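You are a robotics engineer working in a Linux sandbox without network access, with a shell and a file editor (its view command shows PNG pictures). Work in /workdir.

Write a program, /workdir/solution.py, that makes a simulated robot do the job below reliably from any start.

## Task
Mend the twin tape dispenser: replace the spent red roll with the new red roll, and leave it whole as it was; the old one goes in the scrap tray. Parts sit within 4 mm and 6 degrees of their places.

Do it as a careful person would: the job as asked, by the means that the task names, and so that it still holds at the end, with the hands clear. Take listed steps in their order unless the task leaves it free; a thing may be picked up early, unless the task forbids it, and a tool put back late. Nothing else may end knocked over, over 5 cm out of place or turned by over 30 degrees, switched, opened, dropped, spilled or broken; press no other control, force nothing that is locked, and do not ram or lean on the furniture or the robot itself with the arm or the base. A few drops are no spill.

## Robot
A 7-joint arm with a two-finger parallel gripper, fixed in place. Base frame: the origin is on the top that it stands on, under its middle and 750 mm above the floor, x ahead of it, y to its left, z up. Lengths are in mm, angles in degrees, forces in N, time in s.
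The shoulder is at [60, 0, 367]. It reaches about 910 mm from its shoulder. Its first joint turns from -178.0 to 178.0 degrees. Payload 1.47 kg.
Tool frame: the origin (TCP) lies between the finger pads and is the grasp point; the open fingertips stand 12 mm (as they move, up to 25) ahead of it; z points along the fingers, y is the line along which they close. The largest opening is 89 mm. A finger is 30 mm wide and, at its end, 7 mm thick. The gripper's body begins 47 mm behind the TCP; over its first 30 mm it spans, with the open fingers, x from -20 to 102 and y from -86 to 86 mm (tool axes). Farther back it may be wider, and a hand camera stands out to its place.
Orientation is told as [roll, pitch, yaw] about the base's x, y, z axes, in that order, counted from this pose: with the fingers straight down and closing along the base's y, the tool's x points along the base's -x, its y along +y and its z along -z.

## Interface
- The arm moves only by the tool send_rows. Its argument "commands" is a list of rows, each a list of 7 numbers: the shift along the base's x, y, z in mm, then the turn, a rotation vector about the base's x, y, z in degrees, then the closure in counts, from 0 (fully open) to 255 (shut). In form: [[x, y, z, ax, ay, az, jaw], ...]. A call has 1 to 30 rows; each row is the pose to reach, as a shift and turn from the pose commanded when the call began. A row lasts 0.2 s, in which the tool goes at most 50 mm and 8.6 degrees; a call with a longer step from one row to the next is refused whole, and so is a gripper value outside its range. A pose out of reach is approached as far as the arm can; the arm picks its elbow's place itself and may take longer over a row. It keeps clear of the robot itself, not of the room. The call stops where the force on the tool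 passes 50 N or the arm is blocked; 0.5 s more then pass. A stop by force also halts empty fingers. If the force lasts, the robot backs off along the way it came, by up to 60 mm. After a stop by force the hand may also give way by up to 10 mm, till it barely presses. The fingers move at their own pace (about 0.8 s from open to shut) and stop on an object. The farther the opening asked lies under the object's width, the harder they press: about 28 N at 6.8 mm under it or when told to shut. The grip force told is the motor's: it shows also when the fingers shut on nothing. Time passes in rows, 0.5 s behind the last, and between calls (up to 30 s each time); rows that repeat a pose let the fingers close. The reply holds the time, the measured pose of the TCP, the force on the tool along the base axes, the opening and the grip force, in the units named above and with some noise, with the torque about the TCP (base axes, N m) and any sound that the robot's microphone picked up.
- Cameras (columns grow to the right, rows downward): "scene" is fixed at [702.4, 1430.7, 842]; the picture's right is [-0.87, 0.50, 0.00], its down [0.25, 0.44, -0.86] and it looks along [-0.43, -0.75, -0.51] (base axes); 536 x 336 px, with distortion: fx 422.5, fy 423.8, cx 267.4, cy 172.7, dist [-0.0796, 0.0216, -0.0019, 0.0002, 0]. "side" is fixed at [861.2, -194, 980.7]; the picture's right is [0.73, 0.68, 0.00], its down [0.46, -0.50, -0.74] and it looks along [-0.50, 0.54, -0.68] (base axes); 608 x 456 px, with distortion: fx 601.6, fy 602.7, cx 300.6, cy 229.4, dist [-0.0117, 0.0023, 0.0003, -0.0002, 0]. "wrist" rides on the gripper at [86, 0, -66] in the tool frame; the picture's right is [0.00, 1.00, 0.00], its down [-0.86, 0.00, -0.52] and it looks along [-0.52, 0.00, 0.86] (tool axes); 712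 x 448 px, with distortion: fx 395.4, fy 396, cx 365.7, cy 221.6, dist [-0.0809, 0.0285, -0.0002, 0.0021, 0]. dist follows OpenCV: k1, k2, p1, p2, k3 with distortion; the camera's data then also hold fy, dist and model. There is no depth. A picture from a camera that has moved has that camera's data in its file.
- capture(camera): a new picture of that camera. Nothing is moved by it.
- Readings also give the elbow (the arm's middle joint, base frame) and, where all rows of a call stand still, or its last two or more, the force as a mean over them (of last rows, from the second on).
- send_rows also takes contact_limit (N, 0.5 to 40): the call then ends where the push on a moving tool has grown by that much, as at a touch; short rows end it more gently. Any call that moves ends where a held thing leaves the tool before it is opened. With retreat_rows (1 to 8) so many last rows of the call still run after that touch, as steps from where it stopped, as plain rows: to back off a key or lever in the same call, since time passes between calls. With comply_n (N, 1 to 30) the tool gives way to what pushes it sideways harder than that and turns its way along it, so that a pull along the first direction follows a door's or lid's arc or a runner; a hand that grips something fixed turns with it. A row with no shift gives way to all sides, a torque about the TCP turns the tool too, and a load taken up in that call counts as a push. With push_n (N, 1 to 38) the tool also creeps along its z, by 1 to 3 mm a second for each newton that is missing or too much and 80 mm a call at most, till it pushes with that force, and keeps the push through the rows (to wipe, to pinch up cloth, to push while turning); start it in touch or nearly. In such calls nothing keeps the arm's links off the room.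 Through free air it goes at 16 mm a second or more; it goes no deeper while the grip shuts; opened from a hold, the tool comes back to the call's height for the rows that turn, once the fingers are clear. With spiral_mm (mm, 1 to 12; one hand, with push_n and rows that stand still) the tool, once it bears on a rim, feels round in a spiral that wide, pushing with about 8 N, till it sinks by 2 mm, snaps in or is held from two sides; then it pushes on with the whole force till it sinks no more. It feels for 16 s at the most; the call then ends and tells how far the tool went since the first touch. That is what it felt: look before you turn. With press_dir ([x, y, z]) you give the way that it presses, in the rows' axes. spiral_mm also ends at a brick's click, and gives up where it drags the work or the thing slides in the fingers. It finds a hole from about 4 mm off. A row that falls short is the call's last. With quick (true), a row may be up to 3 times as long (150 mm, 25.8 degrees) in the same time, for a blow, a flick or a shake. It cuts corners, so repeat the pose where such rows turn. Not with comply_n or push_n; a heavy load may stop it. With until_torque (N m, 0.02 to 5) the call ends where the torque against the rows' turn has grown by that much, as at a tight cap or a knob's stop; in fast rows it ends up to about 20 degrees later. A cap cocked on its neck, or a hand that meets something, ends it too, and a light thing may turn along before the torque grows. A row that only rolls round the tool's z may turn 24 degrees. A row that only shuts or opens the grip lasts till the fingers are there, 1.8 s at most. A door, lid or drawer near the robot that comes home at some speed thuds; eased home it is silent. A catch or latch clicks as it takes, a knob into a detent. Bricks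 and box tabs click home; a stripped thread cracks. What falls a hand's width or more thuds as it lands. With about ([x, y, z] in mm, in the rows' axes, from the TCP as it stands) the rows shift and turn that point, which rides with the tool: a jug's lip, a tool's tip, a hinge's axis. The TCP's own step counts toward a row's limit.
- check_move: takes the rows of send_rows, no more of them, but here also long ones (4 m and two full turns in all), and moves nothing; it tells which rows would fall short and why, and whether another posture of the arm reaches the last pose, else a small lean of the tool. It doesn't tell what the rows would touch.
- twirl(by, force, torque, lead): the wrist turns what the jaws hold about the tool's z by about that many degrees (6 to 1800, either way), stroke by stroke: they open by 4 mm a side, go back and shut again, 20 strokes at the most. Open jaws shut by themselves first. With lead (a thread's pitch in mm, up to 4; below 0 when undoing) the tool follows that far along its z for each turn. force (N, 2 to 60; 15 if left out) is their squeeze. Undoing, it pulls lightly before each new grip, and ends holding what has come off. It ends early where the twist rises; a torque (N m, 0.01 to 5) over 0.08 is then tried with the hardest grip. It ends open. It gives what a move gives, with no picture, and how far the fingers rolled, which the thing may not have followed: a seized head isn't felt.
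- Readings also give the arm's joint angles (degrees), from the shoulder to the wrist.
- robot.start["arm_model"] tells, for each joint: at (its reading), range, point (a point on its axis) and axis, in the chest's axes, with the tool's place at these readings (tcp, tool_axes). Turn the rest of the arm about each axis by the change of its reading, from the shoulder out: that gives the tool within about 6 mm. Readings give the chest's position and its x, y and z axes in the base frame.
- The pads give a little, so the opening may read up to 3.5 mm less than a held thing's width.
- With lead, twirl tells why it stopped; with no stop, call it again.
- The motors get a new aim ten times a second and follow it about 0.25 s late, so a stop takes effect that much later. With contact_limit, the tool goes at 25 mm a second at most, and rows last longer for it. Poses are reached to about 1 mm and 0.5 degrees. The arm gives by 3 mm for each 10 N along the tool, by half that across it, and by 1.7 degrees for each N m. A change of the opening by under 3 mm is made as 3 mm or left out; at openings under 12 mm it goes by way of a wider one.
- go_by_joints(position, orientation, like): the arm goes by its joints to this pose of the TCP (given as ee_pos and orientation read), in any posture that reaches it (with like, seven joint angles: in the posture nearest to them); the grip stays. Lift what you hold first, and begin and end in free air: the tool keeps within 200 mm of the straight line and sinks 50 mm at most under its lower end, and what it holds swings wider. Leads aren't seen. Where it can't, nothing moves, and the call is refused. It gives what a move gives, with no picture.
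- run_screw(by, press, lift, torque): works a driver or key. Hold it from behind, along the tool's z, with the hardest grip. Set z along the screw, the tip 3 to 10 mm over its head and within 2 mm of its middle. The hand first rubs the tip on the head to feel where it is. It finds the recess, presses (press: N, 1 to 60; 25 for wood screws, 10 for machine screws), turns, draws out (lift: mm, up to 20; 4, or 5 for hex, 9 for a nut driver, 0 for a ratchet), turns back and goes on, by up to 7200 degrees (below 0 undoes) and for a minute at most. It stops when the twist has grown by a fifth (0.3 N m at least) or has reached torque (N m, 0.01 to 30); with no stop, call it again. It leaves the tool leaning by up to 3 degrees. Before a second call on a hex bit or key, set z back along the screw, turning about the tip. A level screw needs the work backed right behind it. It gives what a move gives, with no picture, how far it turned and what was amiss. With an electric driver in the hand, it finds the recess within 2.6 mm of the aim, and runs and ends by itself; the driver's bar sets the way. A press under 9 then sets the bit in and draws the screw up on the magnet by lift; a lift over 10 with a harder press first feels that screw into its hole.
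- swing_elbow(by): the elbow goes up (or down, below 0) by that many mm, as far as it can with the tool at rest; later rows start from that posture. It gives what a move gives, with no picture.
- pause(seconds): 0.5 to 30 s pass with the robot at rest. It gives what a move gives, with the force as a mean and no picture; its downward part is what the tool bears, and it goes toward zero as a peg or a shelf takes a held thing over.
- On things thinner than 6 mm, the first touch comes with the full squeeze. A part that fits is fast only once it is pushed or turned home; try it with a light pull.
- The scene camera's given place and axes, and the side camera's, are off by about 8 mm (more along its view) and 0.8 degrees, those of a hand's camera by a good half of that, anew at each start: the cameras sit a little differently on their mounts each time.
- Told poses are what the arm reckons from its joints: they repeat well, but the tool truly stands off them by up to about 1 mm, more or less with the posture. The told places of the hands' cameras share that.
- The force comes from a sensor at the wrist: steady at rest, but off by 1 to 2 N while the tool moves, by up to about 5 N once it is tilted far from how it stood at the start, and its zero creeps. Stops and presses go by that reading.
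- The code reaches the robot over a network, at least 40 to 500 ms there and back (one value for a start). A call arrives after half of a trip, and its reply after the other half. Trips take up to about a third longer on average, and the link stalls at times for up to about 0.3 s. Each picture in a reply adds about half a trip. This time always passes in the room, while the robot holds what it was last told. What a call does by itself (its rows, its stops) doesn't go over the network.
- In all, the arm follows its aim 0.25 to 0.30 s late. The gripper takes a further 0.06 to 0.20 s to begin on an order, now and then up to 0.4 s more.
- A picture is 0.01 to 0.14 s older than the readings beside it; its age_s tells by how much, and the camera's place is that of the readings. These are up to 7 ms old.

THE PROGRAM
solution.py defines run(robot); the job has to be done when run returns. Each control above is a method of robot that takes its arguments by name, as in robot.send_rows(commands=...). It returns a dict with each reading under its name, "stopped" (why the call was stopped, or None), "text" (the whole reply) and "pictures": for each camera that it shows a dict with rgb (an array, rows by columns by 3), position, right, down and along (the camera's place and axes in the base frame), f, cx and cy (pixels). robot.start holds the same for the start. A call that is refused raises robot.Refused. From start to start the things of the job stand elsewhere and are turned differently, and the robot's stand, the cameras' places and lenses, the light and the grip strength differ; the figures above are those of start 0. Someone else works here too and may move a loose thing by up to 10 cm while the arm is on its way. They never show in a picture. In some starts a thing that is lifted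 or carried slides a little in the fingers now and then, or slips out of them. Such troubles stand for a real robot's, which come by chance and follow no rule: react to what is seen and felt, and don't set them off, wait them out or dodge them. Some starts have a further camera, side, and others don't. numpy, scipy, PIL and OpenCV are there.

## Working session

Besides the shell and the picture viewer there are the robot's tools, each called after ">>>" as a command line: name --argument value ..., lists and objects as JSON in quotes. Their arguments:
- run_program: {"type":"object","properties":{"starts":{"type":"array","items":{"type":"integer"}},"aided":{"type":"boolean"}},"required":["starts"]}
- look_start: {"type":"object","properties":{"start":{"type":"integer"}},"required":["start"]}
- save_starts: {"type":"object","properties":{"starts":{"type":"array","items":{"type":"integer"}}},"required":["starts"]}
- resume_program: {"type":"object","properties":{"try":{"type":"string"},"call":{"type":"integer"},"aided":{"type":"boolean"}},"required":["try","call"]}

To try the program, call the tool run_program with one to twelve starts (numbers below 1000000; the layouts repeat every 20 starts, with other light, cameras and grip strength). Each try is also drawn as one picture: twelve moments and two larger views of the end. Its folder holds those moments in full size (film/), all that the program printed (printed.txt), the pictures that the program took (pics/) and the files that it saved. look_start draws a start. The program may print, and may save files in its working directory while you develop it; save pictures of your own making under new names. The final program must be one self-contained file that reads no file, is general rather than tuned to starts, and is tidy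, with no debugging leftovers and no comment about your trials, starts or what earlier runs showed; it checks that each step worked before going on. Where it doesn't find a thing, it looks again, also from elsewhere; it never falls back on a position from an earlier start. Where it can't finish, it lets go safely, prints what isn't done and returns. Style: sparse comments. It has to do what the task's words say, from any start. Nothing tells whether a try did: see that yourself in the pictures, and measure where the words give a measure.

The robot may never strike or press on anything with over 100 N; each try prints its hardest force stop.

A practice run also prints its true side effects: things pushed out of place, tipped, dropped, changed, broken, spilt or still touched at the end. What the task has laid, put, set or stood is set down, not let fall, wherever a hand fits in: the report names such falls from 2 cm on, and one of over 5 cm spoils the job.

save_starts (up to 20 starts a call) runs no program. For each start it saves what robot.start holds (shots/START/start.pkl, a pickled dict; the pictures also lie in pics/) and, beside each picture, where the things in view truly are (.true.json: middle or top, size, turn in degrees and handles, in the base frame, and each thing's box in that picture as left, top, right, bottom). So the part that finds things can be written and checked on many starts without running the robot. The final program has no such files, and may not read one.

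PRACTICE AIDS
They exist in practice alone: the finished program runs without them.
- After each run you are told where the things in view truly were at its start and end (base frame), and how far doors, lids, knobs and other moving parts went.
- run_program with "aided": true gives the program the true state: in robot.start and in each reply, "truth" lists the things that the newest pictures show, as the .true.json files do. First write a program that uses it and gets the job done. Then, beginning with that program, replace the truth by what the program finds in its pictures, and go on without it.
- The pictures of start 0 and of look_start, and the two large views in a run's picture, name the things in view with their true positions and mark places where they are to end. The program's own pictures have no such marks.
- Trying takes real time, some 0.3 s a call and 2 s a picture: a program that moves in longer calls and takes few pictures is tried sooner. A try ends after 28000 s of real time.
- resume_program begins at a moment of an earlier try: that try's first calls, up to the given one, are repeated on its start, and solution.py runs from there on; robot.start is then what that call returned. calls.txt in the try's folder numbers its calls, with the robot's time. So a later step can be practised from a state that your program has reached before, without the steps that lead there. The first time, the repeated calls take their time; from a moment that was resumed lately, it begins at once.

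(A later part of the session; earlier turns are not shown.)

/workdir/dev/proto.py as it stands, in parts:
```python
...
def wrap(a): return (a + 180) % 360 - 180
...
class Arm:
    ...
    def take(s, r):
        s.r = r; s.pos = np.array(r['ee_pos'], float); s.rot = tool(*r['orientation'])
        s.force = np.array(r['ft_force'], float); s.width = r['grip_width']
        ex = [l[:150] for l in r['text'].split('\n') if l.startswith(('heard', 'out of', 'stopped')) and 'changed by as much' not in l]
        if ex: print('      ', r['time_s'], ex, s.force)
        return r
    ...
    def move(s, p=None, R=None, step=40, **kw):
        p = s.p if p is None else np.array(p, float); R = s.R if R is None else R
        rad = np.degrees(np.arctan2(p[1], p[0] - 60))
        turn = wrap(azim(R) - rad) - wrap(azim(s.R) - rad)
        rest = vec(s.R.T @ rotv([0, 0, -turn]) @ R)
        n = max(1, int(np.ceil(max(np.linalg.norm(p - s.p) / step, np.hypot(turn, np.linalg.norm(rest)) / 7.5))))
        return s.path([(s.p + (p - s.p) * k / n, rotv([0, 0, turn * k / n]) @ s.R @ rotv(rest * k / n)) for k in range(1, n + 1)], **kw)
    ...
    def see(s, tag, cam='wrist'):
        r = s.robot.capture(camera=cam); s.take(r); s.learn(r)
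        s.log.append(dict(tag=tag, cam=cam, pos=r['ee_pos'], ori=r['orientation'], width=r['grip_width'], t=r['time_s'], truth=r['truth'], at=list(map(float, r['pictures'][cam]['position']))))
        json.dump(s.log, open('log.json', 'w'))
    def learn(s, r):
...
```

>>> run_program --starts '[0,8]' --aided true

```text
start 0: the program crashed; ended at 8 s after 4 calls; force stops 0; side effects: none; picture: runs/009_start0/film.png
truly, at the start (base frame, mm): ribbed spool middle [180.0, 391.0, 54.0], turned 64.0 degrees; ribbed spool middle [180.0, 329.0, 54.0], turned 67.0 degrees; green roll middle [180.0, 391.0, 54.0], turned 64.0 degrees; spool clip middle [180.0, 391.0, 74.0], turned 90.0 degrees; red roll middle [240.0, 200.0, 20.0], turned 159.0 degrees; spool clip middle [180.0, 329.0, 74.0], turned 90.0 degrees; dust hood middle [179.0, 360.0, 77.0], turned 90.0 degrees; spent red roll middle [180.0, 329.0, 54.0], turned 67.0 degrees; scrap tray top [190.0, 522.0, 14.0], turned 90.0 degrees; twin tape dispenser middle [200.0, 360.0, 37.0], turned 90.0 degrees; tape work board middle [180.0, 380.0, 5.0], turned 90.0 degrees; scrap tray middle [190.0, 522.0, 24.0], turned 90.0 degrees
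truly, at the end (base frame, mm): ribbed spool middle [180.0, 391.0, 54.0], turned 64.0 degrees; ribbed spool middle [180.0, 329.0, 54.0], turned 67.0 degrees; green roll middle [180.0, 391.0, 54.0], turned 64.0 degrees; spool clip middle [180.0, 391.0, 74.0], turned 90.0 degrees; red roll middle [240.0, 200.0, 20.0], turned 159.0 degrees; spool clip middle [180.0, 329.0, 74.0], turned 90.0 degrees; dust hood middle [179.0, 360.0, 77.0], turned 90.0 degrees; spent red roll middle [180.0, 329.0, 54.0], turned 67.0 degrees; scrap tray top [190.0, 522.0, 14.0], turned 90.0 degrees; twin tape dispenser middle [200.0, 360.0, 37.0], turned 90.0 degrees; tape work board middle [180.0, 380.0, 5.0], turned 90.0 degrees; scrap tray middle [190.0, 522.0, 24.0], turned 90.0 degrees; tape dispenser middle [16.0, 174.0, 22.0], turned 91.0 degrees; full tape roll middle [-67.0, 343.0, 6.0], turned 90.0 degrees
Traceback (most recent call last):
  File "solution.py", line 86, in run
    try: job(a)
         ~~~^^^
  File "solution.py", line 98, in job
    a.move([a.p[0], a.p[1], 330]); a.move(W(20, -20, 300), A(-90)); a.see('over0')
                                                                    ~~~~~^^^^^^^^^
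  File "solution.py", line 54, in see
    r = s.robot.capture(camera=cam); s.take(r); s.learn(r)
                                     ~~~~~~^^^
  File "solution.py", line 18, in take
    s.r = r; s.pos = np.array(r['ee_pos'], float); s.rot = tool(*r['orientation'])
                              ~^^^^^^^^^^
KeyError: 'ee_pos'

start 8: the program crashed; ended at 4 s after 3 calls; force stops 0; side effects: none; picture: runs/009_start8/film.png
truly, at the start (base frame, mm): ribbed spool middle [391.0, 20.0, 54.0], turned -25.0 degrees; ribbed spool middle [329.0, 20.0, 54.0], turned -24.0 degrees; green roll middle [391.0, 20.0, 54.0], turned -25.0 degrees; spool clip middle [391.0, 20.0, 74.0], turned 0.0 degrees; red roll middle [263.0, 123.0, 17.0], turned 114.0 degrees; spool clip middle [329.0, 20.0, 74.0], turned 0.0 degrees; dust hood middle [360.0, 21.0, 77.0], turned 0.0 degrees; spent red roll middle [329.0, 20.0, 54.0], turned -24.0 degrees; scrap tray top [522.0, 10.0, 14.0], turned 0.0 degrees; scrap tray middle [522.0, 10.0, 24.0], turned 0.0 degrees; twin tape dispenser middle [360.0, 0.0, 37.0], turned 0.0 degrees; tape work board middle [380.0, 20.0, 5.0], turned 0.0 degrees; tape dispenser leaflet middle [698.0, 255.0, 133.0], turned 5.0 degrees; full tape roll middle [343.0, 267.0, 6.0], turned 0.0 degrees
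truly, at the end (base frame, mm): ribbed spool middle [391.0, 20.0, 54.0], turned -25.0 degrees; ribbed spool middle [329.0, 20.0, 54.0], turned -24.0 degrees; green roll middle [391.0, 20.0, 54.0], turned -25.0 degrees; spool clip middle [391.0, 20.0, 74.0], turned 0.0 degrees; red roll middle [263.0, 123.0, 17.0], turned 114.0 degrees; spool clip middle [329.0, 20.0, 74.0], turned 0.0 degrees; dust hood middle [360.0, 21.0, 77.0], turned 0.0 degrees; spent red roll middle [329.0, 20.0, 54.0], turned -24.0 degrees; scrap tray top [522.0, 10.0, 14.0], turned 0.0 degrees; twin tape dispenser middle [360.0, 0.0, 37.0], turned 0.0 degrees; scrap tray middle [522.0, 10.0, 24.0], turned 0.0 degrees; tape work board middle [380.0, 20.0, 5.0], turned 0.0 degrees; full tape roll middle [343.0, 267.0, 6.0], turned 0.0 degrees; tape spool middle [174.0, 198.0, 33.0], turned 28.0 degrees; nearly used-up tape roll middle [171.0, 198.0, 33.0], turned 16.0 degrees; tape dispenser middle [174.0, 184.0, 22.0], turned 1.0 degrees
       3.5 ['out of reach, approached as far as the arm can: row 9 (row 9: joint 2, 7 at its end (1 is at the shoulder); short by 5.0 mm and 3.0 degrees)'] [0.  0.  0.1]
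FAILED reach
Traceback (most recent call last):
  File "solution.py", line 86, in run
    try: job(a)
         ~~~^^^
  File "solution.py", line 98, in job
    a.move([a.p[0], a.p[1], 330]); a.move(W(20, -20, 300), A(-90)); a.see('over0')
                                   ~~~~~~^^^^^^^^^^^^^^^^^^^^^^^^^
  File "solution.py", line 40, in move
    return s.path([(s.p + (p - s.p) * k / n, rotv([0, 0, turn * k / n]) @ s.R @ rotv(rest * k / n)) for k in range(1, n + 1)], **kw)
           ~~~~~~^^^^^^^^^^^^^^^^^^^^^^^^^^^^^^^^^^^^^^^^^^^^^^^^^^^^^^^^^^^^^^^^^^^^^^^^^^^^^^^^^^^^^^^^^^^^^^^^^^^^^^^^^^^^^^^^^^^
  File "solution.py", line 30, in path
    else: s.p = s.pos.copy(); s.R = s.rot.copy(); raise Fail(r['stopped'] or 'reach')
                                                  ^^^^^^^^^^^^^^^^^^^^^^^^^^^^^^^^^^^
<run_path>.Fail: reach

During handling of the above exception, another exception occurred:

Traceback (most recent call last):
  File "solution.py", line 88, in run
    print('FAILED', e); a.see('fail'); a.robot.pause(seconds=2); a.see('fail2'); a.see('fail3', 'scene')
                        ~~~~~^^^^^^^^
  File "solution.py", line 54, in see
    r = s.robot.capture(camera=cam); s.take(r); s.learn(r)
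                                     ~~~~~~^^^
  File "solution.py", line 18, in take
    s.r = r; s.pos = np.array(r['ee_pos'], float); s.rot = tool(*r['orientation'])
                              ~^^^^^^^^^^
KeyError: 'ee_pos'
```

```bash
cd /workdir && cat dev/proto.py && ls dev runs
```

```text
import json
import numpy as np
from scipy.spatial.transform import Rotation as Rot
R0 = np.diag([-1.0, 1.0, -1.0]); UP = np.array([0, 0, 1.0])
def tool(roll=0, pitch=0, yaw=0): return Rot.from_euler('xyz', [roll, pitch, yaw], degrees=True).as_matrix() @ R0
def rotv(v): return Rot.from_rotvec(np.asarray(v, float), degrees=True).as_matrix()
def vec(R): return Rot.from_matrix(R).as_rotvec(degrees=True)
def aim(az, lean=0): return tool(0, lean, az - 180)
def wrap(a): return (a + 180) % 360 - 180
def tip(w): return np.interp(w, [0, 20, 40, 55, 70, 89], [25, 25.3, 24.2, 22.1, 18.5, 12])
def at(C, R, w, d, s=0): return np.array(C, float) - R[:, 2] * (tip(w) - d) + R[:, 0] * s
def azim(R): return np.degrees(np.arctan2(R[1, 1], R[0, 1])) + 90
class Fail(Exception): pass
class Arm:
    def __init__(s, robot):
        s.robot = robot; s.take(robot.start); s.jaw = 0; s.p = s.pos.copy(); s.R = s.rot.copy(); s.log = []; s.known = {}
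    def take(s, r):
        s.r = r; s.pos = np.array(r['ee_pos'], float); s.rot = tool(*r['orientation'])
        s.force = np.array(r['ft_force'], float); s.width = r['grip_width']
        ex = [l[:150] for l in r['text'].split('\n') if l.startswith(('heard', 'out of', 'stopped')) and 'changed by as much' not in l]
        if ex: print('      ', r['time_s'], ex, s.force)
        return r
    def path(s, poses, **kw):
        for i in range(0, len(poses), 15 if not kw else 30):
            part = poses[i:i + (15 if not kw else 30)]
            r = s.take(s.robot.send_rows(commands=[[*map(float, p - s.p), *map(float, vec(R @ s.R.T)), int(s.jaw)] for p, R in part], **kw))
            if r['stopped'] or 'out of reach' in r['text']:
                d = part[-1][0] - s.p
                if kw and r['stopped'] and 'changed by as much' in r['stopped']: s.p = s.p + d * ((s.pos - s.p) @ d) / (d @ d)
                else: s.p = s.pos.copy(); s.R = s.rot.copy(); raise Fail(r['stopped'] or 'reach')
                return False
            s.p, s.R = part[-1]
        return True
    def move(s, p=None, R=None, step=40, **kw):
        p = s.p if p is None else np.array(p, float); R = s.R if R is None else R
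        rad = np.degrees(np.arctan2(p[1], p[0] - 60))
        turn = wrap(azim(R) - rad) - wrap(azim(s.R) - rad)
        rest = vec(s.R.T @ rotv([0, 0, -turn]) @ R)
        n = max(1, int(np.ceil(max(np.linalg.norm(p - s.p) / step, np.hypot(turn, np.linalg.norm(rest)) / 7.5))))
        return s.path([(s.p + (p - s.p) * k / n, rotv([0, 0, turn * k / n]) @ s.R @ rotv(rest * k / n)) for k in range(1, n + 1)], **kw)
    def exact(s, p, R=None):
        p = np.array(p, float); s.move(p, R); e0 = p - s.pos
        s.move(s.p + e0); e1 = p - s.pos
        print('      trim', e0.round(1), e1.round(1))
    def by(s, d, **kw): return s.move(s.p + d, **kw)
    def touch(s, p, step=3, f=3.5): return not s.by(np.array(p) - s.pos, step=step, contact_limit=f)
    def grip(s, mm):
        s.jaw = int(np.clip(round(255 * (1 - mm / 88.9)), 0, 255))
        s.take(s.robot.send_rows(commands=[[0, 0, 0, 0, 0, 0, s.jaw]]))
    def close(s, w):
        s.grip(0); print('      closed', s.width, s.r['grasp_force'], s.force)
        if abs(s.width - w) > 2.5: raise Fail('grip %s' % s.width)
    def see(s, tag, cam='wrist'):
        r = s.robot.capture(camera=cam); s.take(r); s.learn(r)
        s.log.append(dict(tag=tag, cam=cam, pos=r['ee_pos'], ori=r['orientation'], width=r['grip_width'], t=r['time_s'], truth=r['truth'], at=list(map(float, r['pictures'][cam]['position']))))
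        json.dump(s.log, open('log.json', 'w'))
    def learn(s, r):
        for t in r['truth']:
            if 'centre' not in t or 'size' not in t: continue
            n = t['name']; c = np.array(t['centre'])
            if n in ('ribbed spool', 'spool clip'):
                g = s.known.get('green roll')
                if g is None or np.linalg.norm(c[:2] - g['centre'][:2]) < 8 and c[2] < 78: continue
            o = s.known.get(n)
            if o and n not in ('ribbed spool', 'spool clip', 'dust hood', 'red roll', 'spent red roll') and np.linalg.norm(c - o['centre']) > 1.9: print('   MOVED', n, o['centre'], t['centre'], t['yaw'])
            s.known[n] = t
    def c(s, n): return np.array(s.known[n]['centre'])
    def hand(s, tag, n):
        s.see(tag); t = s.known[n]
        print('  ', tag, s.r['time_s'], 'in hand', ((s.c(n) - s.pos) @ s.rot).round(1), 'yaw', t['yaw'], 'tilt', t['tilt'], 'w', s.width, 'j', s.r['joint angles'])
    def show(s, tag, n):
        s.see(tag); t = s.known[n]; print('  ', tag, s.r['time_s'], n, t['centre'], t['yaw'], t['tilt']); return s.c(n)
    def press(s):
        for k in range(12):
            if 'snap' in s.r['text'] or 'click' in s.r['text']: return True
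            if s.force[2] > 38: break
            s.by([0, 0, -1.7])
        print('   NO CLICK', s.force, s.pos); raise Fail('press')
    def pull(s):
        for k in range(10):
            f = s.force[2]; s.by([0, 0, 1.7])
            if 'pop' in s.r['text']: print('      pop after', f); return
        raise Fail('pull')
def run(robot):
    a = Arm(robot); a.learn(robot.start); a.learn(robot.start)
    try: job(a)
    except Fail as e:
        print('FAILED', e); a.see('fail'); a.robot.pause(seconds=2); a.see('fail2'); a.see('fail3', 'scene')
        for n in ('ribbed spool', 'spool clip', 'dust hood', 'red roll', 'spent red roll'): print(n, a.known[n]['centre'], a.known[n]['tilt'])
def job(a):
    g, o = a.c('green roll'), a.c('spent red roll')
    yaw = round(np.degrees(np.arctan2(*(g - o)[1::-1])))
    F = rotv([0, 0, yaw]); O = (g + o) / 2 - F @ [0, 20, 54]
    W = lambda x, y, z: O + F @ [x, y, z]
    A = lambda az, lean=0: aim(yaw + az, lean)
    def lane():
        return a.c('green roll') - F @ [62, 0, 0]
    a.move([a.p[0], a.p[1], 330]); a.move(W(20, -20, 300), A(-90)); a.see('over0')
    a.move(W(-30, 40, 280), A(0)); a.see('over1')
    a.move(W(130, 60, 280), A(0)); a.see('over2')
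    a.move(W(0, -96, 160), A(90)); a.see('cal0')
    a.move(W(0, -70, 130), A(60, 25)); a.see('cal1')
    a.move(W(0, -40, 150), A(0)); a.see('cal2')
    a.move(W(0, -10, 150), A(-90, -20)); a.see('cal3')
    a.move(W(0, 0, 160), A(-90)); a.see('cal4')
    print('HOOD'); a.grip(30); c = a.c('dust hood')
    a.exact(c + UP * 70, A(-90)); c = a.show('hood near', 'dust hood'); a.touch(c + UP * 45.5); a.close(10); a.hand('hood grip', 'dust hood'); a.pull()
    a.by(UP * 65); a.hand('hood up', 'dust hood'); a.move(W(275, 70, 190), A(0)); a.move(W(275, 70, 92)); a.hand('hood low', 'dust hood')
    a.touch(W(275, 70, 70), 2); a.grip(30); a.by(UP * 60); a.show('hood parked', 'dust hood'); a.by(UP * 20)
    print('CLIP'); a.move(W(-31, 20, 150), A(0)); a.grip(34); c = a.show('clip far', 'spool clip')
    a.exact(c + UP * 52); c = a.show('clip near', 'spool clip'); a.touch(c + UP * 28); a.close(18); a.hand('clip grip', 'spool clip'); a.pull()
    a.by(UP * 45); a.hand('clip up', 'spool clip'); a.move(W(150, 138, 150)); a.move(W(150, 138, 56)); a.hand('clip low', 'spool clip')
    a.touch(W(150, 138, 35), 2); a.grip(34); a.by(UP * 50); a.show('clip parked', 'spool clip'); a.by(UP * 40)
    print('OLD'); a.move(W(-31, 20, 140), A(0)); a.grip(45); c = a.show('old far', 'spent red roll')
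    a.exact(c + UP * 48); c = a.show('old near', 'spent red roll'); a.touch(at(c, a.R, 37, 4)); a.close(37); a.hand('old grip', 'spent red roll')
    a.by(UP * 20, step=8); a.by(UP * 45); a.hand('old up', 'spent red roll'); t = a.c('scrap tray')
    T = lambda x, y, z: np.array([*a.c('scrap tray')[:2], 0]) + F @ [x, y, z]
    a.move(T(0, -20, 140), A(90)); a.see('tray'); a.move(T(0, -20, 63)); a.hand('old low', 'spent red roll')
    a.touch(T(0, -20, 45), 2); a.grip(47); a.by(UP * 55); a.show('old stands', 'spent red roll')
    a.move(T(0, -20, 115), A(-90)); c = a.show('old stands2', 'spent red roll')
    R = A(-90, -38); a.grip(50); a.exact(at(c, R, 37, 5, 3) - R[:, 2] * 25 + UP * 15, R); c = a.show('p1 near', 'spent red roll')
    a.touch(at(c, R, 37, 5, 3)); a.close(37); a.by(UP * 70); a.hand('p1 up', 'spent red roll')
    R = A(65, 52); p = at(T(0, 38, 38), R, 37, 5, 3); a.move(p + UP * 65, R); a.move(p + UP * 8); a.hand('p2 low', 'spent red roll')
    a.touch(p - UP * 10, 2)
    for k in range(12):
        if 'pop' in a.r['text'] or a.pos[2] < p[2] - 5: break
        print('      push', a.force); a.by(-UP * 1.7)
    a.touch(p - UP * 9, 2); a.hand('p2 popped', 'spent red roll'); a.grip(47); a.by(-R[:, 2] * 40 + UP * 5, step=12); a.show('spool stands', 'ribbed spool'); a.by(UP * 80)
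    print('NEW'); c = a.c('red roll'); l = F.T @ (c - O)
    az = 0 if l[1] < 70 else -90
    if l[0] > -135 and l[1] < 70: az = -80
    a.move(np.r_[c[:2], 165], A(az)); a.grip(74); c = a.show('new far', 'red roll')
    for k in range(3):
        a.exact(c + UP * 50); c0 = c; c = a.show('new near', 'red roll')
        if np.linalg.norm(c - c0) < 3: break
        print('   NUDGED')
    a.touch(at(c, a.R, 54, 6)); a.close(54); a.by(UP * 115); a.hand('new up', 'red roll')
    s = lane() + F @ [-4, 3, 19.5]; a.move(at(s, A(0), 54, 6) + UP * 45, A(0)); a.exact(at(s, A(0), 54, 6) + UP * 10); a.hand('new low', 'red roll')
    a.touch(at(s, A(0), 54, 6) - UP * 8, 2); a.grip(66); a.by(UP * 50); s = a.show('new lies', 'red roll')
    print('SPOOL'); c = a.c('ribbed spool'); a.move(np.r_[c[:2], 140], A(0)); a.grip(44); c = a.show('spool far', 'ribbed spool')
    a.exact(c + UP * 55); c = a.show('spool near', 'ribbed spool'); a.touch(c + UP * 35.5); a.close(30); a.by(UP * 25, step=6); a.by(UP * 60); a.hand('spool up', 'ribbed spool')
    a.move(np.r_[s[:2], 160]); a.hand('spool over', 'ribbed spool'); off = a.c('ribbed spool') - a.pos; s = a.c('red roll')
    a.exact(s + UP * 25 - off); a.hand('spool low', 'ribbed spool'); a.touch(s - off, 2); a.hand('spool in', 'ribbed spool')
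    a.grip(42); a.by(UP * 24); a.grip(9); c = a.show('spool sits', 'ribbed spool'); a.exact(c + UP * 50); a.touch(c + UP * 30, 2); a.press()
    a.by(UP * 50); a.grip(63); c = a.show('clicked', 'red roll')
    print('TURN'); R = A(55, 57); p = at(c, R, 54, 6, 10)
    a.move(p - R[:, 2] * 45 + UP * 35, R); a.exact(p - R[:, 2] * 25 + UP * 16); c = a.show('p2 near', 'red roll'); p = at(c, R, 54, 6, 10)
    if a.touch(p): raise Fail('hit')
    a.close(54); a.by(UP * 55); a.hand('p2 up', 'red roll')
    R = A(-90, -33); p = at(T(0, -25, 41), R, 54, 6, 10)
    a.move(W(60, -40, 160), A(0, 0)); a.move(p + UP * 80, R); a.move(p + UP * 10); a.hand('p1 low', 'red roll'); a.touch(p - UP * 8, 2)
    a.grip(64); a.by(-R[:, 2] * 30 + UP * 20, step=12); c = a.show('new stands', 'red roll')
    a.move(c + UP * 80, A(0)); a.grip(33); c = a.show('new stands2', 'red roll'); a.exact(c + UP * 62); c = a.show('face near', 'red roll')
    a.touch(c + UP * 42.3); a.close(19); a.by(UP * 85); a.hand('face up', 'red roll')
    s = lane(); a.move(s + UP * 112, A(-90)); a.hand('face over', 'red roll'); off = a.c('red roll') - a.pos; s = lane()
    a.exact(s + UP * 18 - off); a.hand('face low', 'red roll'); a.touch(s - off - UP * 3, 2); a.hand('face in', 'red roll'); a.grip(29); a.by(UP * 50); a.show('seated', 'red roll')
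    print('CLIP'); c = a.c('spool clip'); a.move(c + UP * 130, A(0)); a.grip(34); c = a.show('clip2 far', 'spool clip')
    a.exact(c + UP * 52); c = a.show('clip2 near', 'spool clip'); a.touch(c + UP * 28); a.close(18); a.by(UP * 100); a.hand('clip2 up', 'spool clip')
    s = lane() + UP * 20; a.move(s + UP * 70); a.hand('clip2 over', 'spool clip'); off = a.c('spool clip') - a.pos; s = lane() + UP * 20
    a.exact(s + UP * 14 - off); a.hand('clip2 low', 'spool clip'); a.touch(s - off - UP * 3, 2); a.press(); a.hand('clip2 in', 'spool clip')
    a.move(np.r_[a.p[:2], a.pos[2]]); a.grip(34); a.by(UP * 55); a.show('clip on', 'spool clip')
    print('HOOD'); c = a.c('dust hood'); a.move(c + UP * 125, A(0)); a.grip(30); c = a.show('hood2 far', 'dust hood')
    a.exact(c + UP * 70); c = a.show('hood2 near', 'dust hood'); a.touch(c + UP * 45.5); a.close(10); a.by(UP * 110); a.hand('hood2 up', 'dust hood')
    s = lane() + F @ [31, 1, 23]; a.move(s + UP * 113, A(-90)); a.hand('hood2 over', 'dust hood'); off = a.c('dust hood') - a.pos; s = lane() + F @ [31, 1, 23]
    a.exact(s + UP * 35 - off); a.hand('hood2 low', 'dust hood'); a.touch(s - off - UP * 3, 2); a.press(); a.hand('hood2 in', 'dust hood')
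    a.move(np.r_[a.p[:2], a.pos[2]]); a.grip(30); a.by(UP * 55); a.show('hood on', 'dust hood'); print('DONE')
dev:
e1.py
e2.py
e3.py
e4.py
e5.py
e6.py
e7.py
lib0.py
mont.py
proto.py
tri.py

runs:
002_start0
003_start0
004_start0
005_start0
006_start0
007_start0
008_start0
009_start0
009_start8
```

```bash
cd /workdir && cat dev/lib0.py | head -150; cat dev/mont.py; cat dev/tri.py
```

```text
import numpy as np, cv2
from scipy.spatial.transform import Rotation as Rot
R0 = np.diag([-1.0, 1.0, -1.0])
def tool(roll=0, pitch=0, yaw=0):
    return Rot.from_euler('xyz', [roll, pitch, yaw], degrees=True).as_matrix() @ R0
def rotv(v):
    return Rot.from_rotvec(np.asarray(v, float), degrees=True).as_matrix()
def vec(R):
    return Rot.from_matrix(R).as_rotvec(degrees=True)
class Arm:
    def __init__(s, robot):
        s.robot = robot; s.take(robot.start); s.jaw = 255 if robot.start['grasp_force'] > 5 else int(round(255 * (1 - s.width / 88.9)))
        s.p = s.pos.copy(); s.R = s.rot.copy()
    def take(s, r):
        s.r = r; s.pos = np.array(r['ee_pos'], float); s.rot = tool(*r['orientation'])
        s.force = np.array(r['ft_force'], float); s.width = r['grip_width']
        return r
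    def move(s, p=None, R=None, jaw=None, step=40, turn=8, hold=0, say=True, **kw):
        p = s.p if p is None else np.array(p, float); R = s.R if R is None else R
        if jaw is not None: s.jaw = jaw
        while True:
            d = p - s.p; w = vec(R @ s.R.T)
            n = max(1, int(np.ceil(max(np.linalg.norm(d) / step, np.linalg.norm(w) / turn))))
            m = min(n, 30 - hold)
            rows = [[*map(float, d * k / n), *map(float, w * k / n), int(s.jaw)] for k in range(1, m + 1)]
            if m == n: rows += [rows[-1]] * hold
            r = s.take(s.robot.send_rows(commands=rows, **kw))
            if say: s.say()
            if r['stopped'] or 'out of reach' in r['text']:
                s.p = s.pos.copy(); s.R = s.rot.copy(); return r
            s.p = s.p + d * m / n; s.R = rotv(w * m / n) @ s.R
            if m == n: return r
    def say(s, tag=''):
        r = s.r
        print(tag, 't', r['time_s'], 'p', r['ee_pos'], 'o', r['orientation'], 'F', r['ft_force'], 'T', r['torque'], 'w', r['grip_width'], 'g', r['grasp_force'], 'STOP' if r['stopped'] else '', [l.replace('mean force','mf')[:110] for l in r['text'].split('\n') if 'changed by as much' not in l and l.split(':')[0] not in ('time_s','ee_pos','orientation','ft_force','torque','grip_width','grasp_force','joint angles','elbow','chest position','chest axes',"joints allow a turn about the tool's z of")])
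    def snap(s, cam='wrist'):
        return s.robot.capture(camera=cam)['pictures'][cam]

    def grip(s, mm, n=1):
        s.jaw = int(np.clip(round(255 * (1 - mm / 88.9)), 0, 255))
        r = s.take(s.robot.send_rows(commands=[[0, 0, 0, 0, 0, 0, s.jaw]] * n)); s.say('grip %s' % mm); return r
    def rel(s, x=0, y=0, z=0, **kw):
        return s.move(s.p + [x, y, z], **kw)
def truth(r, *names):
    for t in r.get('truth', []):
        if not names or t['name'] in names: print('    TRUE', t['name'], t.get('centre'), t.get('yaw'), t.get('tilt'), t.get('foot_top_z'))
def aim(az, lean=0): return tool(0, lean, az - 180)
def tip(w): return np.interp(w, [0, 20, 40, 55, 70, 89], [25, 25.3, 24.2, 22.1, 18.5, 12])
def at(C, R, w, d, s=0): return np.array(C, float) - R[:, 2] * (tip(w) - d) + R[:, 0] * s
_last={}
def Tr(a, cam='wrist'):
    r=a.robot.capture(camera=cam)
    for t in r['truth']:
        if t['name'] in ('ribbed spool','spent red roll','red roll','twin tape dispenser','spool clip','dust hood') and not (t['name'] in('ribbed spool','spool clip') and abs(t['centre'][1]-390)<3):
            s=(t.get('centre'), t.get('yaw'), t.get('tilt'), t.get('foot_top_z'))
            if _last.get(t['name'])!=s: print('    TRUE', t['name'], *s)
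            _last[t['name']]=s
    return {k:np.array(v[0]) for k,v in _last.items()}
def press(a, n=10, f=25, dz=1.5):
    for k in range(n):
        if 'heard' in a.r['text'] or a.force[2]>f: break
        r=a.rel(z=-dz,hold=2)
import sys,cv2,numpy as np
# usage: mont.py out cols scale [rot] files...
out,cols,sc=sys.argv[1],int(sys.argv[2]),float(sys.argv[3])
fs=sys.argv[4:]
rot=False;g=1.0
while fs[0] in('rot',) or fs[0].startswith('g='):
    if fs[0]=='rot': rot=True
    else: g=float(fs[0][2:])
    fs=fs[1:]
ims=[]
for f in fs:
    im=cv2.imread(f)
    if rot: im=im[::-1,::-1]
    if g!=1: im=(255*(im/255.)**g).astype(np.uint8)
    im=cv2.resize(im,None,fx=sc,fy=sc,interpolation=cv2.INTER_CUBIC if sc>1 else cv2.INTER_AREA)
    cv2.putText(im,'/'.join(f.split('/')[-3:]).replace('/pics',''),(4,14),0,0.45,(0,255,255),1)
    ims.append(im)
h=max(i.shape[0] for i in ims);w=max(i.shape[1] for i in ims)
ims=[cv2.copyMakeBorder(i,0,h-i.shape[0],0,w-i.shape[1],0) for i in ims]
while len(ims)%cols: ims.append(np.zeros_like(ims[0]))
cv2.imwrite(out,np.vstack([np.hstack(ims[r:r+cols]) for r in range(0,len(ims),cols)]))
import json,numpy as np,cv2
from scipy.optimize import least_squares
from scipy.spatial.transform import Rotation as Rot
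def cam(f):
    j=json.load(open(f)); j['R']=np.array([j['right'],j['down'],j['along']]).T; j['position']=np.array(j['position']); return j
def proj(c,P,d):
    R=c['R']@Rot.from_rotvec(d[3:],degrees=True).as_matrix(); o=c['position']+c['R']@d[:3]
    q=(np.atleast_2d(P)-o)@R; x,y=q[:,0]/q[:,2],q[:,1]/q[:,2]; k1,k2,p1,p2,k3=c['dist']; r=x*x+y*y; g=1+r*(k1+r*k2)
    return np.c_[c['f']*(x*g+2*p1*x*y+p2*(r+2*x*x))+c['cx'],c['fy']*(y*g+p1*(r+2*y*y)+2*p2*x*y)+c['cy']]
A=cam('runs/004_start0/pics/118_wrist.json');B=cam('runs/004_start0/pics/113_wrist.json')
L=lambda x,y:np.array([80+x/2.4-.5,20+y/2.4-.5]); Rr=lambda x,y:np.array([200+(x-960)/2.4-.5,20+y/2.4-.5])
pts={'gl fo':((232,211),(1797,233)),'gl fi':((391,209),(1761,410)),'gl bi':((391,264),(1702,409)),'gl bo':((235,267),(1731,233)),
'rl fi':((611,206),(1714,605)),'rl fo':((777,205),(1687,721)),'rl bo':((777,265),(1638,720)),'rl bi':((612,265),(1659,605)),
'gb fo':((177,57),(2005,255)),'gb fi':((365,51),(1940,456)),'gb bi':((367,115),(1880,456)),'gb bo':((179,119),(1938,255)),
'rb fi':((595,48),(1869,646)),'rb bi':((596,109),(1816,646)),'gw fo':((212,285),(1716,205)),'gw fi':((414,284),(1679,432)),'gw bi':((414,775),(1124,488)),
'rw fi':((588,283),(1646,591)),'rw fo':((798,283),(1616,738)),'rw bi':((590,780),(1146,650)),'rw bo':((800,780),(1170,806)),
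'cl fo':((16,572),(1473,240)),'cl fi':((406,568),(1449,679)),'cl bi':((402,714),(1287,679)),'cl bo':((33,709),(1263,240)),'front':((77,70),(2035,112)),
'knee gw i':((394,440),(1530,492)),'knee o':((92,445),(1560,118)),'valley':((136,212),(1830,95))}
W=lambda p:np.array([199.3-p[1],359.3+p[0],p[2]])
names=list(pts)
def res(v):
    d=v[:6];P=v[6:].reshape(-1,3);r=[d[:3]/4,d[3:]/.45]
    for n,p in zip(names,P):
        w=0.2 if n[:2] in('kn','va') else 1
        r+=[w*(proj(A,W(p),d)[0]-L(*pts[n][0])),w*(proj(B,W(p),d)[0]-Rr(*pts[n][1]))]
    c=P[[names.index('cl '+k) for k in('fo','fi','bi','bo')]]
    r.append((c.mean(0)-[31,20,91])/.4)
    return np.concatenate(r)
s=least_squares(res,np.r_[np.zeros(6),np.tile([0,0,50.],len(names))],loss='soft_l1')
print(s.x[:6].round(2),np.abs(s.fun).mean())
for n,p in zip(names,s.x[6:].reshape(-1,3)): print(n,p.round(1),end='; ')
d=s.x[:6]
def onz(c,uv,z):
    return least_squares(lambda p:proj(c,W([*p,z]),d)[0]-uv,[0,0]).x.round(1)
print()
for n,q in {'slot in f':(528,548),'slot in b':(528,628),'slot out f':(864,548),'slot out b':(864,625),'well in':(580,548),'well out':(808,548),'side':(898,548),'backknee':(850,700)}.items(): print(n,onz(A,L(*q),64))
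for n,q in {'roll l':(628,570),'roll r':(763,570),}.items(): print(n,onz(A,L(*q),72.5))
print('flange',onz(A,L(799,570),69),'axle',onz(A,L(538,575),55),onz(A,L(850,575),55), onz(A,L(600,563),54),onz(A,L(600,585),54))
for n,q in {'ledge a':(1038,48),'ledge b':(1072,48),'ledge c':(1648,45),'ledge d':(1680,48)}.items(): print(n,onz(B,Rr(*q),46))
print('backknee',onz(B,Rr(1110,170),64), 'back',onz(B,Rr(1025,95),52))
```

```bash
cd /workdir && python3 - <<'E'
import pickle,numpy as np
for s in range(20):
    d=pickle.load(open(f'shots/{s}/start.pkl','rb'))
    print(s,d['ee_pos'],d['orientation'],d['joint angles'],d['elbow'],d.get("joints allow a turn about the tool's z of"))
print(d.keys()); print(d['arm_model']); print(d['text'])
E
cat runs/009_start8/printed.txt; cat runs/009_start8/calls.txt | head
```

```text
0 [401.3, 304.0, 343.5] [0.1, 0.0, 0.0] [36.0, -3.0, 5.6, 117.6, 0.4, 65.3, -138.6] [87.1, 26.1, 662.1] None
1 [-181.4, 445.7, 294.6] [0.0, 0.1, 0.0] [88.7, 10.1, 31.5, 111.8, -6.0, 59.6, -57.2] [35.1, 96.0, 647.9] None
2 [302.7, 321.7, 368.3] [0.0, 0.0, 0.0] [46.7, -14.2, 5.7, 124.9, 1.5, 69.3, -128.3] [41.9, -11.9, 664.0] None
3 [242.2, -407.4, 305.3] [0.0, 0.0, 0.0] [-67.6, -3.1, 1.7, 124.1, 0.1, 58.9, 114.0] [74.9, -33.2, 662.1] None
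4 [243.3, 358.6, 353.5] [-0.1, 0.0, -0.1] [56.0, -13.8, 6.3, 126.8, 1.6, 66.9, -118.4] [44.9, -12.9, 664.2] None
5 [8.3, 411.3, 292.7] [0.0, 0.0, 0.1] [91.0, -8.2, 5.9, 131.8, 1.0, 56.4, -83.7] [54.0, 10.1, 664.0] None
6 [303.8, -293.0, 330.8] [-0.1, 0.1, 0.2] [-55.5, -17.1, 4.9, 133.7, 1.4, 63.3, 128.3] [43.0, 31.9, 662.0] None
7 [368.8, 131.7, 344.3] [0.0, 0.0, 0.0] [68.1, -35.1, -37.6, 138.8, -21.7, 71.7, -137.0] [40.2, -136.9, 631.1] None
8 [524.5, 6.4, 305.2] [-0.1, -0.1, 0.0] [97.0, -30.2, -85.8, 118.6, -32.9, 67.5, -154.3] [130.0, -136.1, 622.0] None
9 [-148.1, 509.2, 344.6] [0.0, 0.0, 0.1] [106.6, 14.9, 6.4, 95.3, -1.8, 69.8, -66.6] [17.9, 119.0, 637.1] None
10 [483.6, 227.0, 266.4] [0.0, 0.0, 0.1] [6.3, 6.4, 22.5, 120.3, -3.0, 53.8, -149.6] [138.1, 28.9, 652.8] None
11 [297.5, 282.1, 331.3] [-0.1, 0.0, 0.0] [41.4, -19.7, 7.7, 135.9, 2.8, 63.8, -132.5] [18.1, -28.0, 660.0] None
12 [91.6, 435.3, 319.6] [0.0, 0.0, 0.0] [79.7, -5.8, 5.9, 124.6, 0.7, 61.1, -94.7] [58.8, 23.0, 664.0] None
13 [14.8, 395.1, 362.7] [0.0, 0.0, 0.1] [92.4, -15.1, 3.7, 126.6, 1.0, 68.4, -84.4] [58.0, -26.0, 664.0] None
14 [189.0, 334.5, 309.1] [0.0, 0.0, 0.0] [61.7, -20.5, 6.6, 140.3, 2.7, 60.1, -113.4] [28.9, -45.0, 659.9] None
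15 [-8.4, 482.6, 284.7] [-0.1, -0.1, 0.1] [91.7, 5.9, 6.5, 117.1, -0.9, 57.1, -81.4] [52.0, 81.9, 653.2] None
16 [198.9, 314.7, 324.9] [0.0, 0.0, 0.0] [59.0, -24.5, 6.5, 140.9, 3.0, 63.5, -116.5] [17.0, -61.0, 655.1] None
17 [416.2, 334.7, 356.0] [0.0, 0.0, 0.0] [37.2, 2.6, 6.1, 109.1, -0.3, 68.3, -136.6] [109.2, 44.0, 656.7] None
18 [493.4, 205.3, 280.3] [0.0, 0.0, 0.0] [9.1, 4.9, 16.5, 119.4, -1.7, 55.9, -153.4] [132.1, 27.1, 655.0] None
19 [407.6, 344.9, 325.3] [0.0, 0.0, 0.1] [37.7, 4.0, 7.3, 112.5, -0.6, 63.5, -134.9] [113.0, 49.2, 656.0] None
dict_keys(['stopped', 'text', 'time_s', 'ee_pos', 'orientation', 'ft_force', 'torque', 'grip_width', 'grasp_force', 'joint angles', 'elbow', 'chest position', 'chest axes', 'pictures', 'arm_model'])
{'at': [37.67, 3.98, 7.26, 112.55, -0.57, 63.52, -134.86], 'range': [[-175.0, 175.0], [-116.0, 118.0], [-175.0, 175.0], [-3.0, 181.0], [-175.0, 175.0], [-95.0, 178.0], [-175.0, 175.0]], 'point': [[60.0, 0.0, 0.0], [60.0, 0.0, 0.0], [76.1, 12.4, 292.3], [113.2, 49.4, 288.7], [354.2, 290.8, 205.2], [354.2, 290.8, 205.2], [407.8, 344.7, 108.2]], 'axis': [[0.0, 0.0, 1.0], [-0.6112, 0.7915, 0.0], [0.055, 0.0425, 0.9976], [-0.7061, 0.7081, 0.0088], [0.6309, 0.6347, -0.4462], [-0.7093, 0.7049, -0.0001], [-0.0001, -0.0003, -1.0]], 'slides': [False, False, False, False, False, False, False], 'tcp': [407.7, 344.6, -41.6], 'tool_axes': [[-1.0, -0.0006, 0.0001], [-0.0006, 1.0, -0.0003], [-0.0001, -0.0003, -1.0]]}
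time_s: 0.0
ee_pos: [407.6, 344.9, 325.3]
orientation: [0.0, 0.0, 0.1]
ft_force: [0.0, 0.0, 0.0]
torque: [0.0, 0.0, 0.0]
grip_width: 88.7
grasp_force: 0.0
joint angles: [37.7, 4.0, 7.3, 112.5, -0.6, 63.5, -134.9]
elbow: [113.0, 49.2, 656.0]
chest position: [0.1, -0.1, 367.0]
chest axes: [[1.0, 0.0004, 0.0], [-0.0004, 1.0, 0.0], [0.0, 0.0, 1.0]]
       3.5 ['out of reach, approached as far as the arm can: row 9 (row 9: joint 2, 7 at its end (1 is at the shoulder); short by 5.0 mm and 3.0 degrees)'] [0.  0.  0.1]
FAILED reach
Traceback (most recent call last):
  File "solution.py", line 86, in run
    try: job(a)
         ~~~^^^
  File "solution.py", line 98, in job
    a.move([a.p[0], a.p[1], 330]); a.move(W(20, -20, 300), A(-90)); a.see('over0')
                                   ~~~~~~^^^^^^^^^^^^^^^^^^^^^^^^^
  File "solution.py", line 40, in move
    return s.path([(s.p + (p - s.p) * k / n, rotv([0, 0, turn * k / n]) @ s.R @ rotv(rest * k / n)) for k in range(1, n + 1)], **kw)
           ~~~~~~^^^^^^^^^^^^^^^^^^^^^^^^^^^^^^^^^^^^^^^^^^^^^^^^^^^^^^^^^^^^^^^^^^^^^^^^^^^^^^^^^^^^^^^^^^^^^^^^^^^^^^^^^^^^^^^^^^^
  File "solution.py", line 30, in path
    else: s.p = s.pos.copy(); s.R = s.rot.copy(); raise Fail(r['stopped'] or 'reach')
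                                                  ^^^^^^^^^^^^^^^^^^^^^^^^^^^^^^^^^^^
<run_path>.Fail: reach

During handling of the above exception, another exception occurred:

Traceback (most recent call last):
  File "solution.py", line 88, in run
    print('FAILED', e); a.see('fail'); a.robot.pause(seconds=2); a.see('fail2'); a.see('fail3', 'scene')
                        ~~~~~^^^^^^^^
  File "solution.py", line 54, in see
    r = s.robot.capture(camera=cam); s.take(r); s.learn(r)
                                     ~~~~~~^^^
  File "solution.py", line 18, in take
    s.r = r; s.pos = np.array(r['ee_pos'], float); s.rot = tool(*r['orientation'])
                              ~^^^^^^^^^^
KeyError: 'ee_pos'
1 0.9 s send_rows
2 3.5 s send_rows
3 3.8 s capture
```

View /workdir/start0/pics/000_side.png

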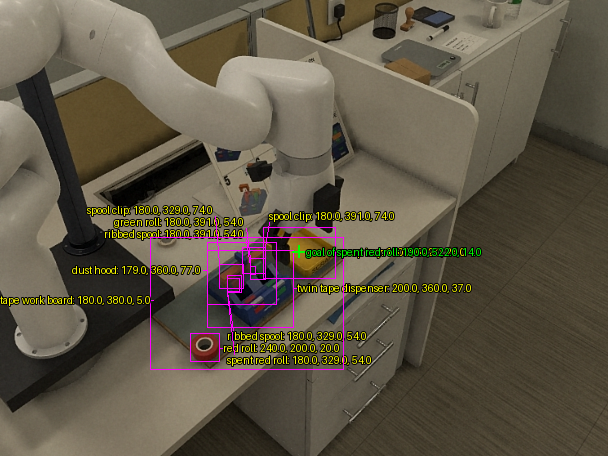

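```bash
cd /workdir && python3 - <<'E'
s=open('dev/proto.py').read()
s=s.replace("r = s.robot.capture(camera=cam); s.take(r); s.learn(r)\n        s.log.append(dict(tag=tag, cam=cam, pos=r['ee_pos'], ori=r['orientation'], width=r['grip_width'], t=r['time_s'], truth=r['truth'],",
"r = s.robot.capture(camera=cam); s.learn(r)\n        s.log.append(dict(tag=tag, cam=cam, pos=s.r['ee_pos'], ori=s.r['orientation'], width=s.r['grip_width'], t=s.r['time_s'], truth=r['truth'],")
s=s.replace("a.move([a.p[0], a.p[1], 330]); a.move(W(20, -20, 300), A(-90)); a.see('over0')",
"""a.move([a.p[0], a.p[1], 350]); p = W(20, -20, 300); rad = np.degrees(np.arctan2(p[1], p[0] - 60))
    a.take(a.robot.go_by_joints(position=list(map(float, p)), orientation=[0, 0, float(wrap(yaw - 90 - 180))], like=[rad, -10, 0, 125, 0, 60, float(wrap(rad - yaw + 90))]))
    a.p, a.R = a.pos.copy(), a.rot.copy(); print(a.r['text']); a.see('over0')""")
open('dev/proto.py','w').write(s)
E
cp dev/proto.py solution.py
```

```text
(no output)
```

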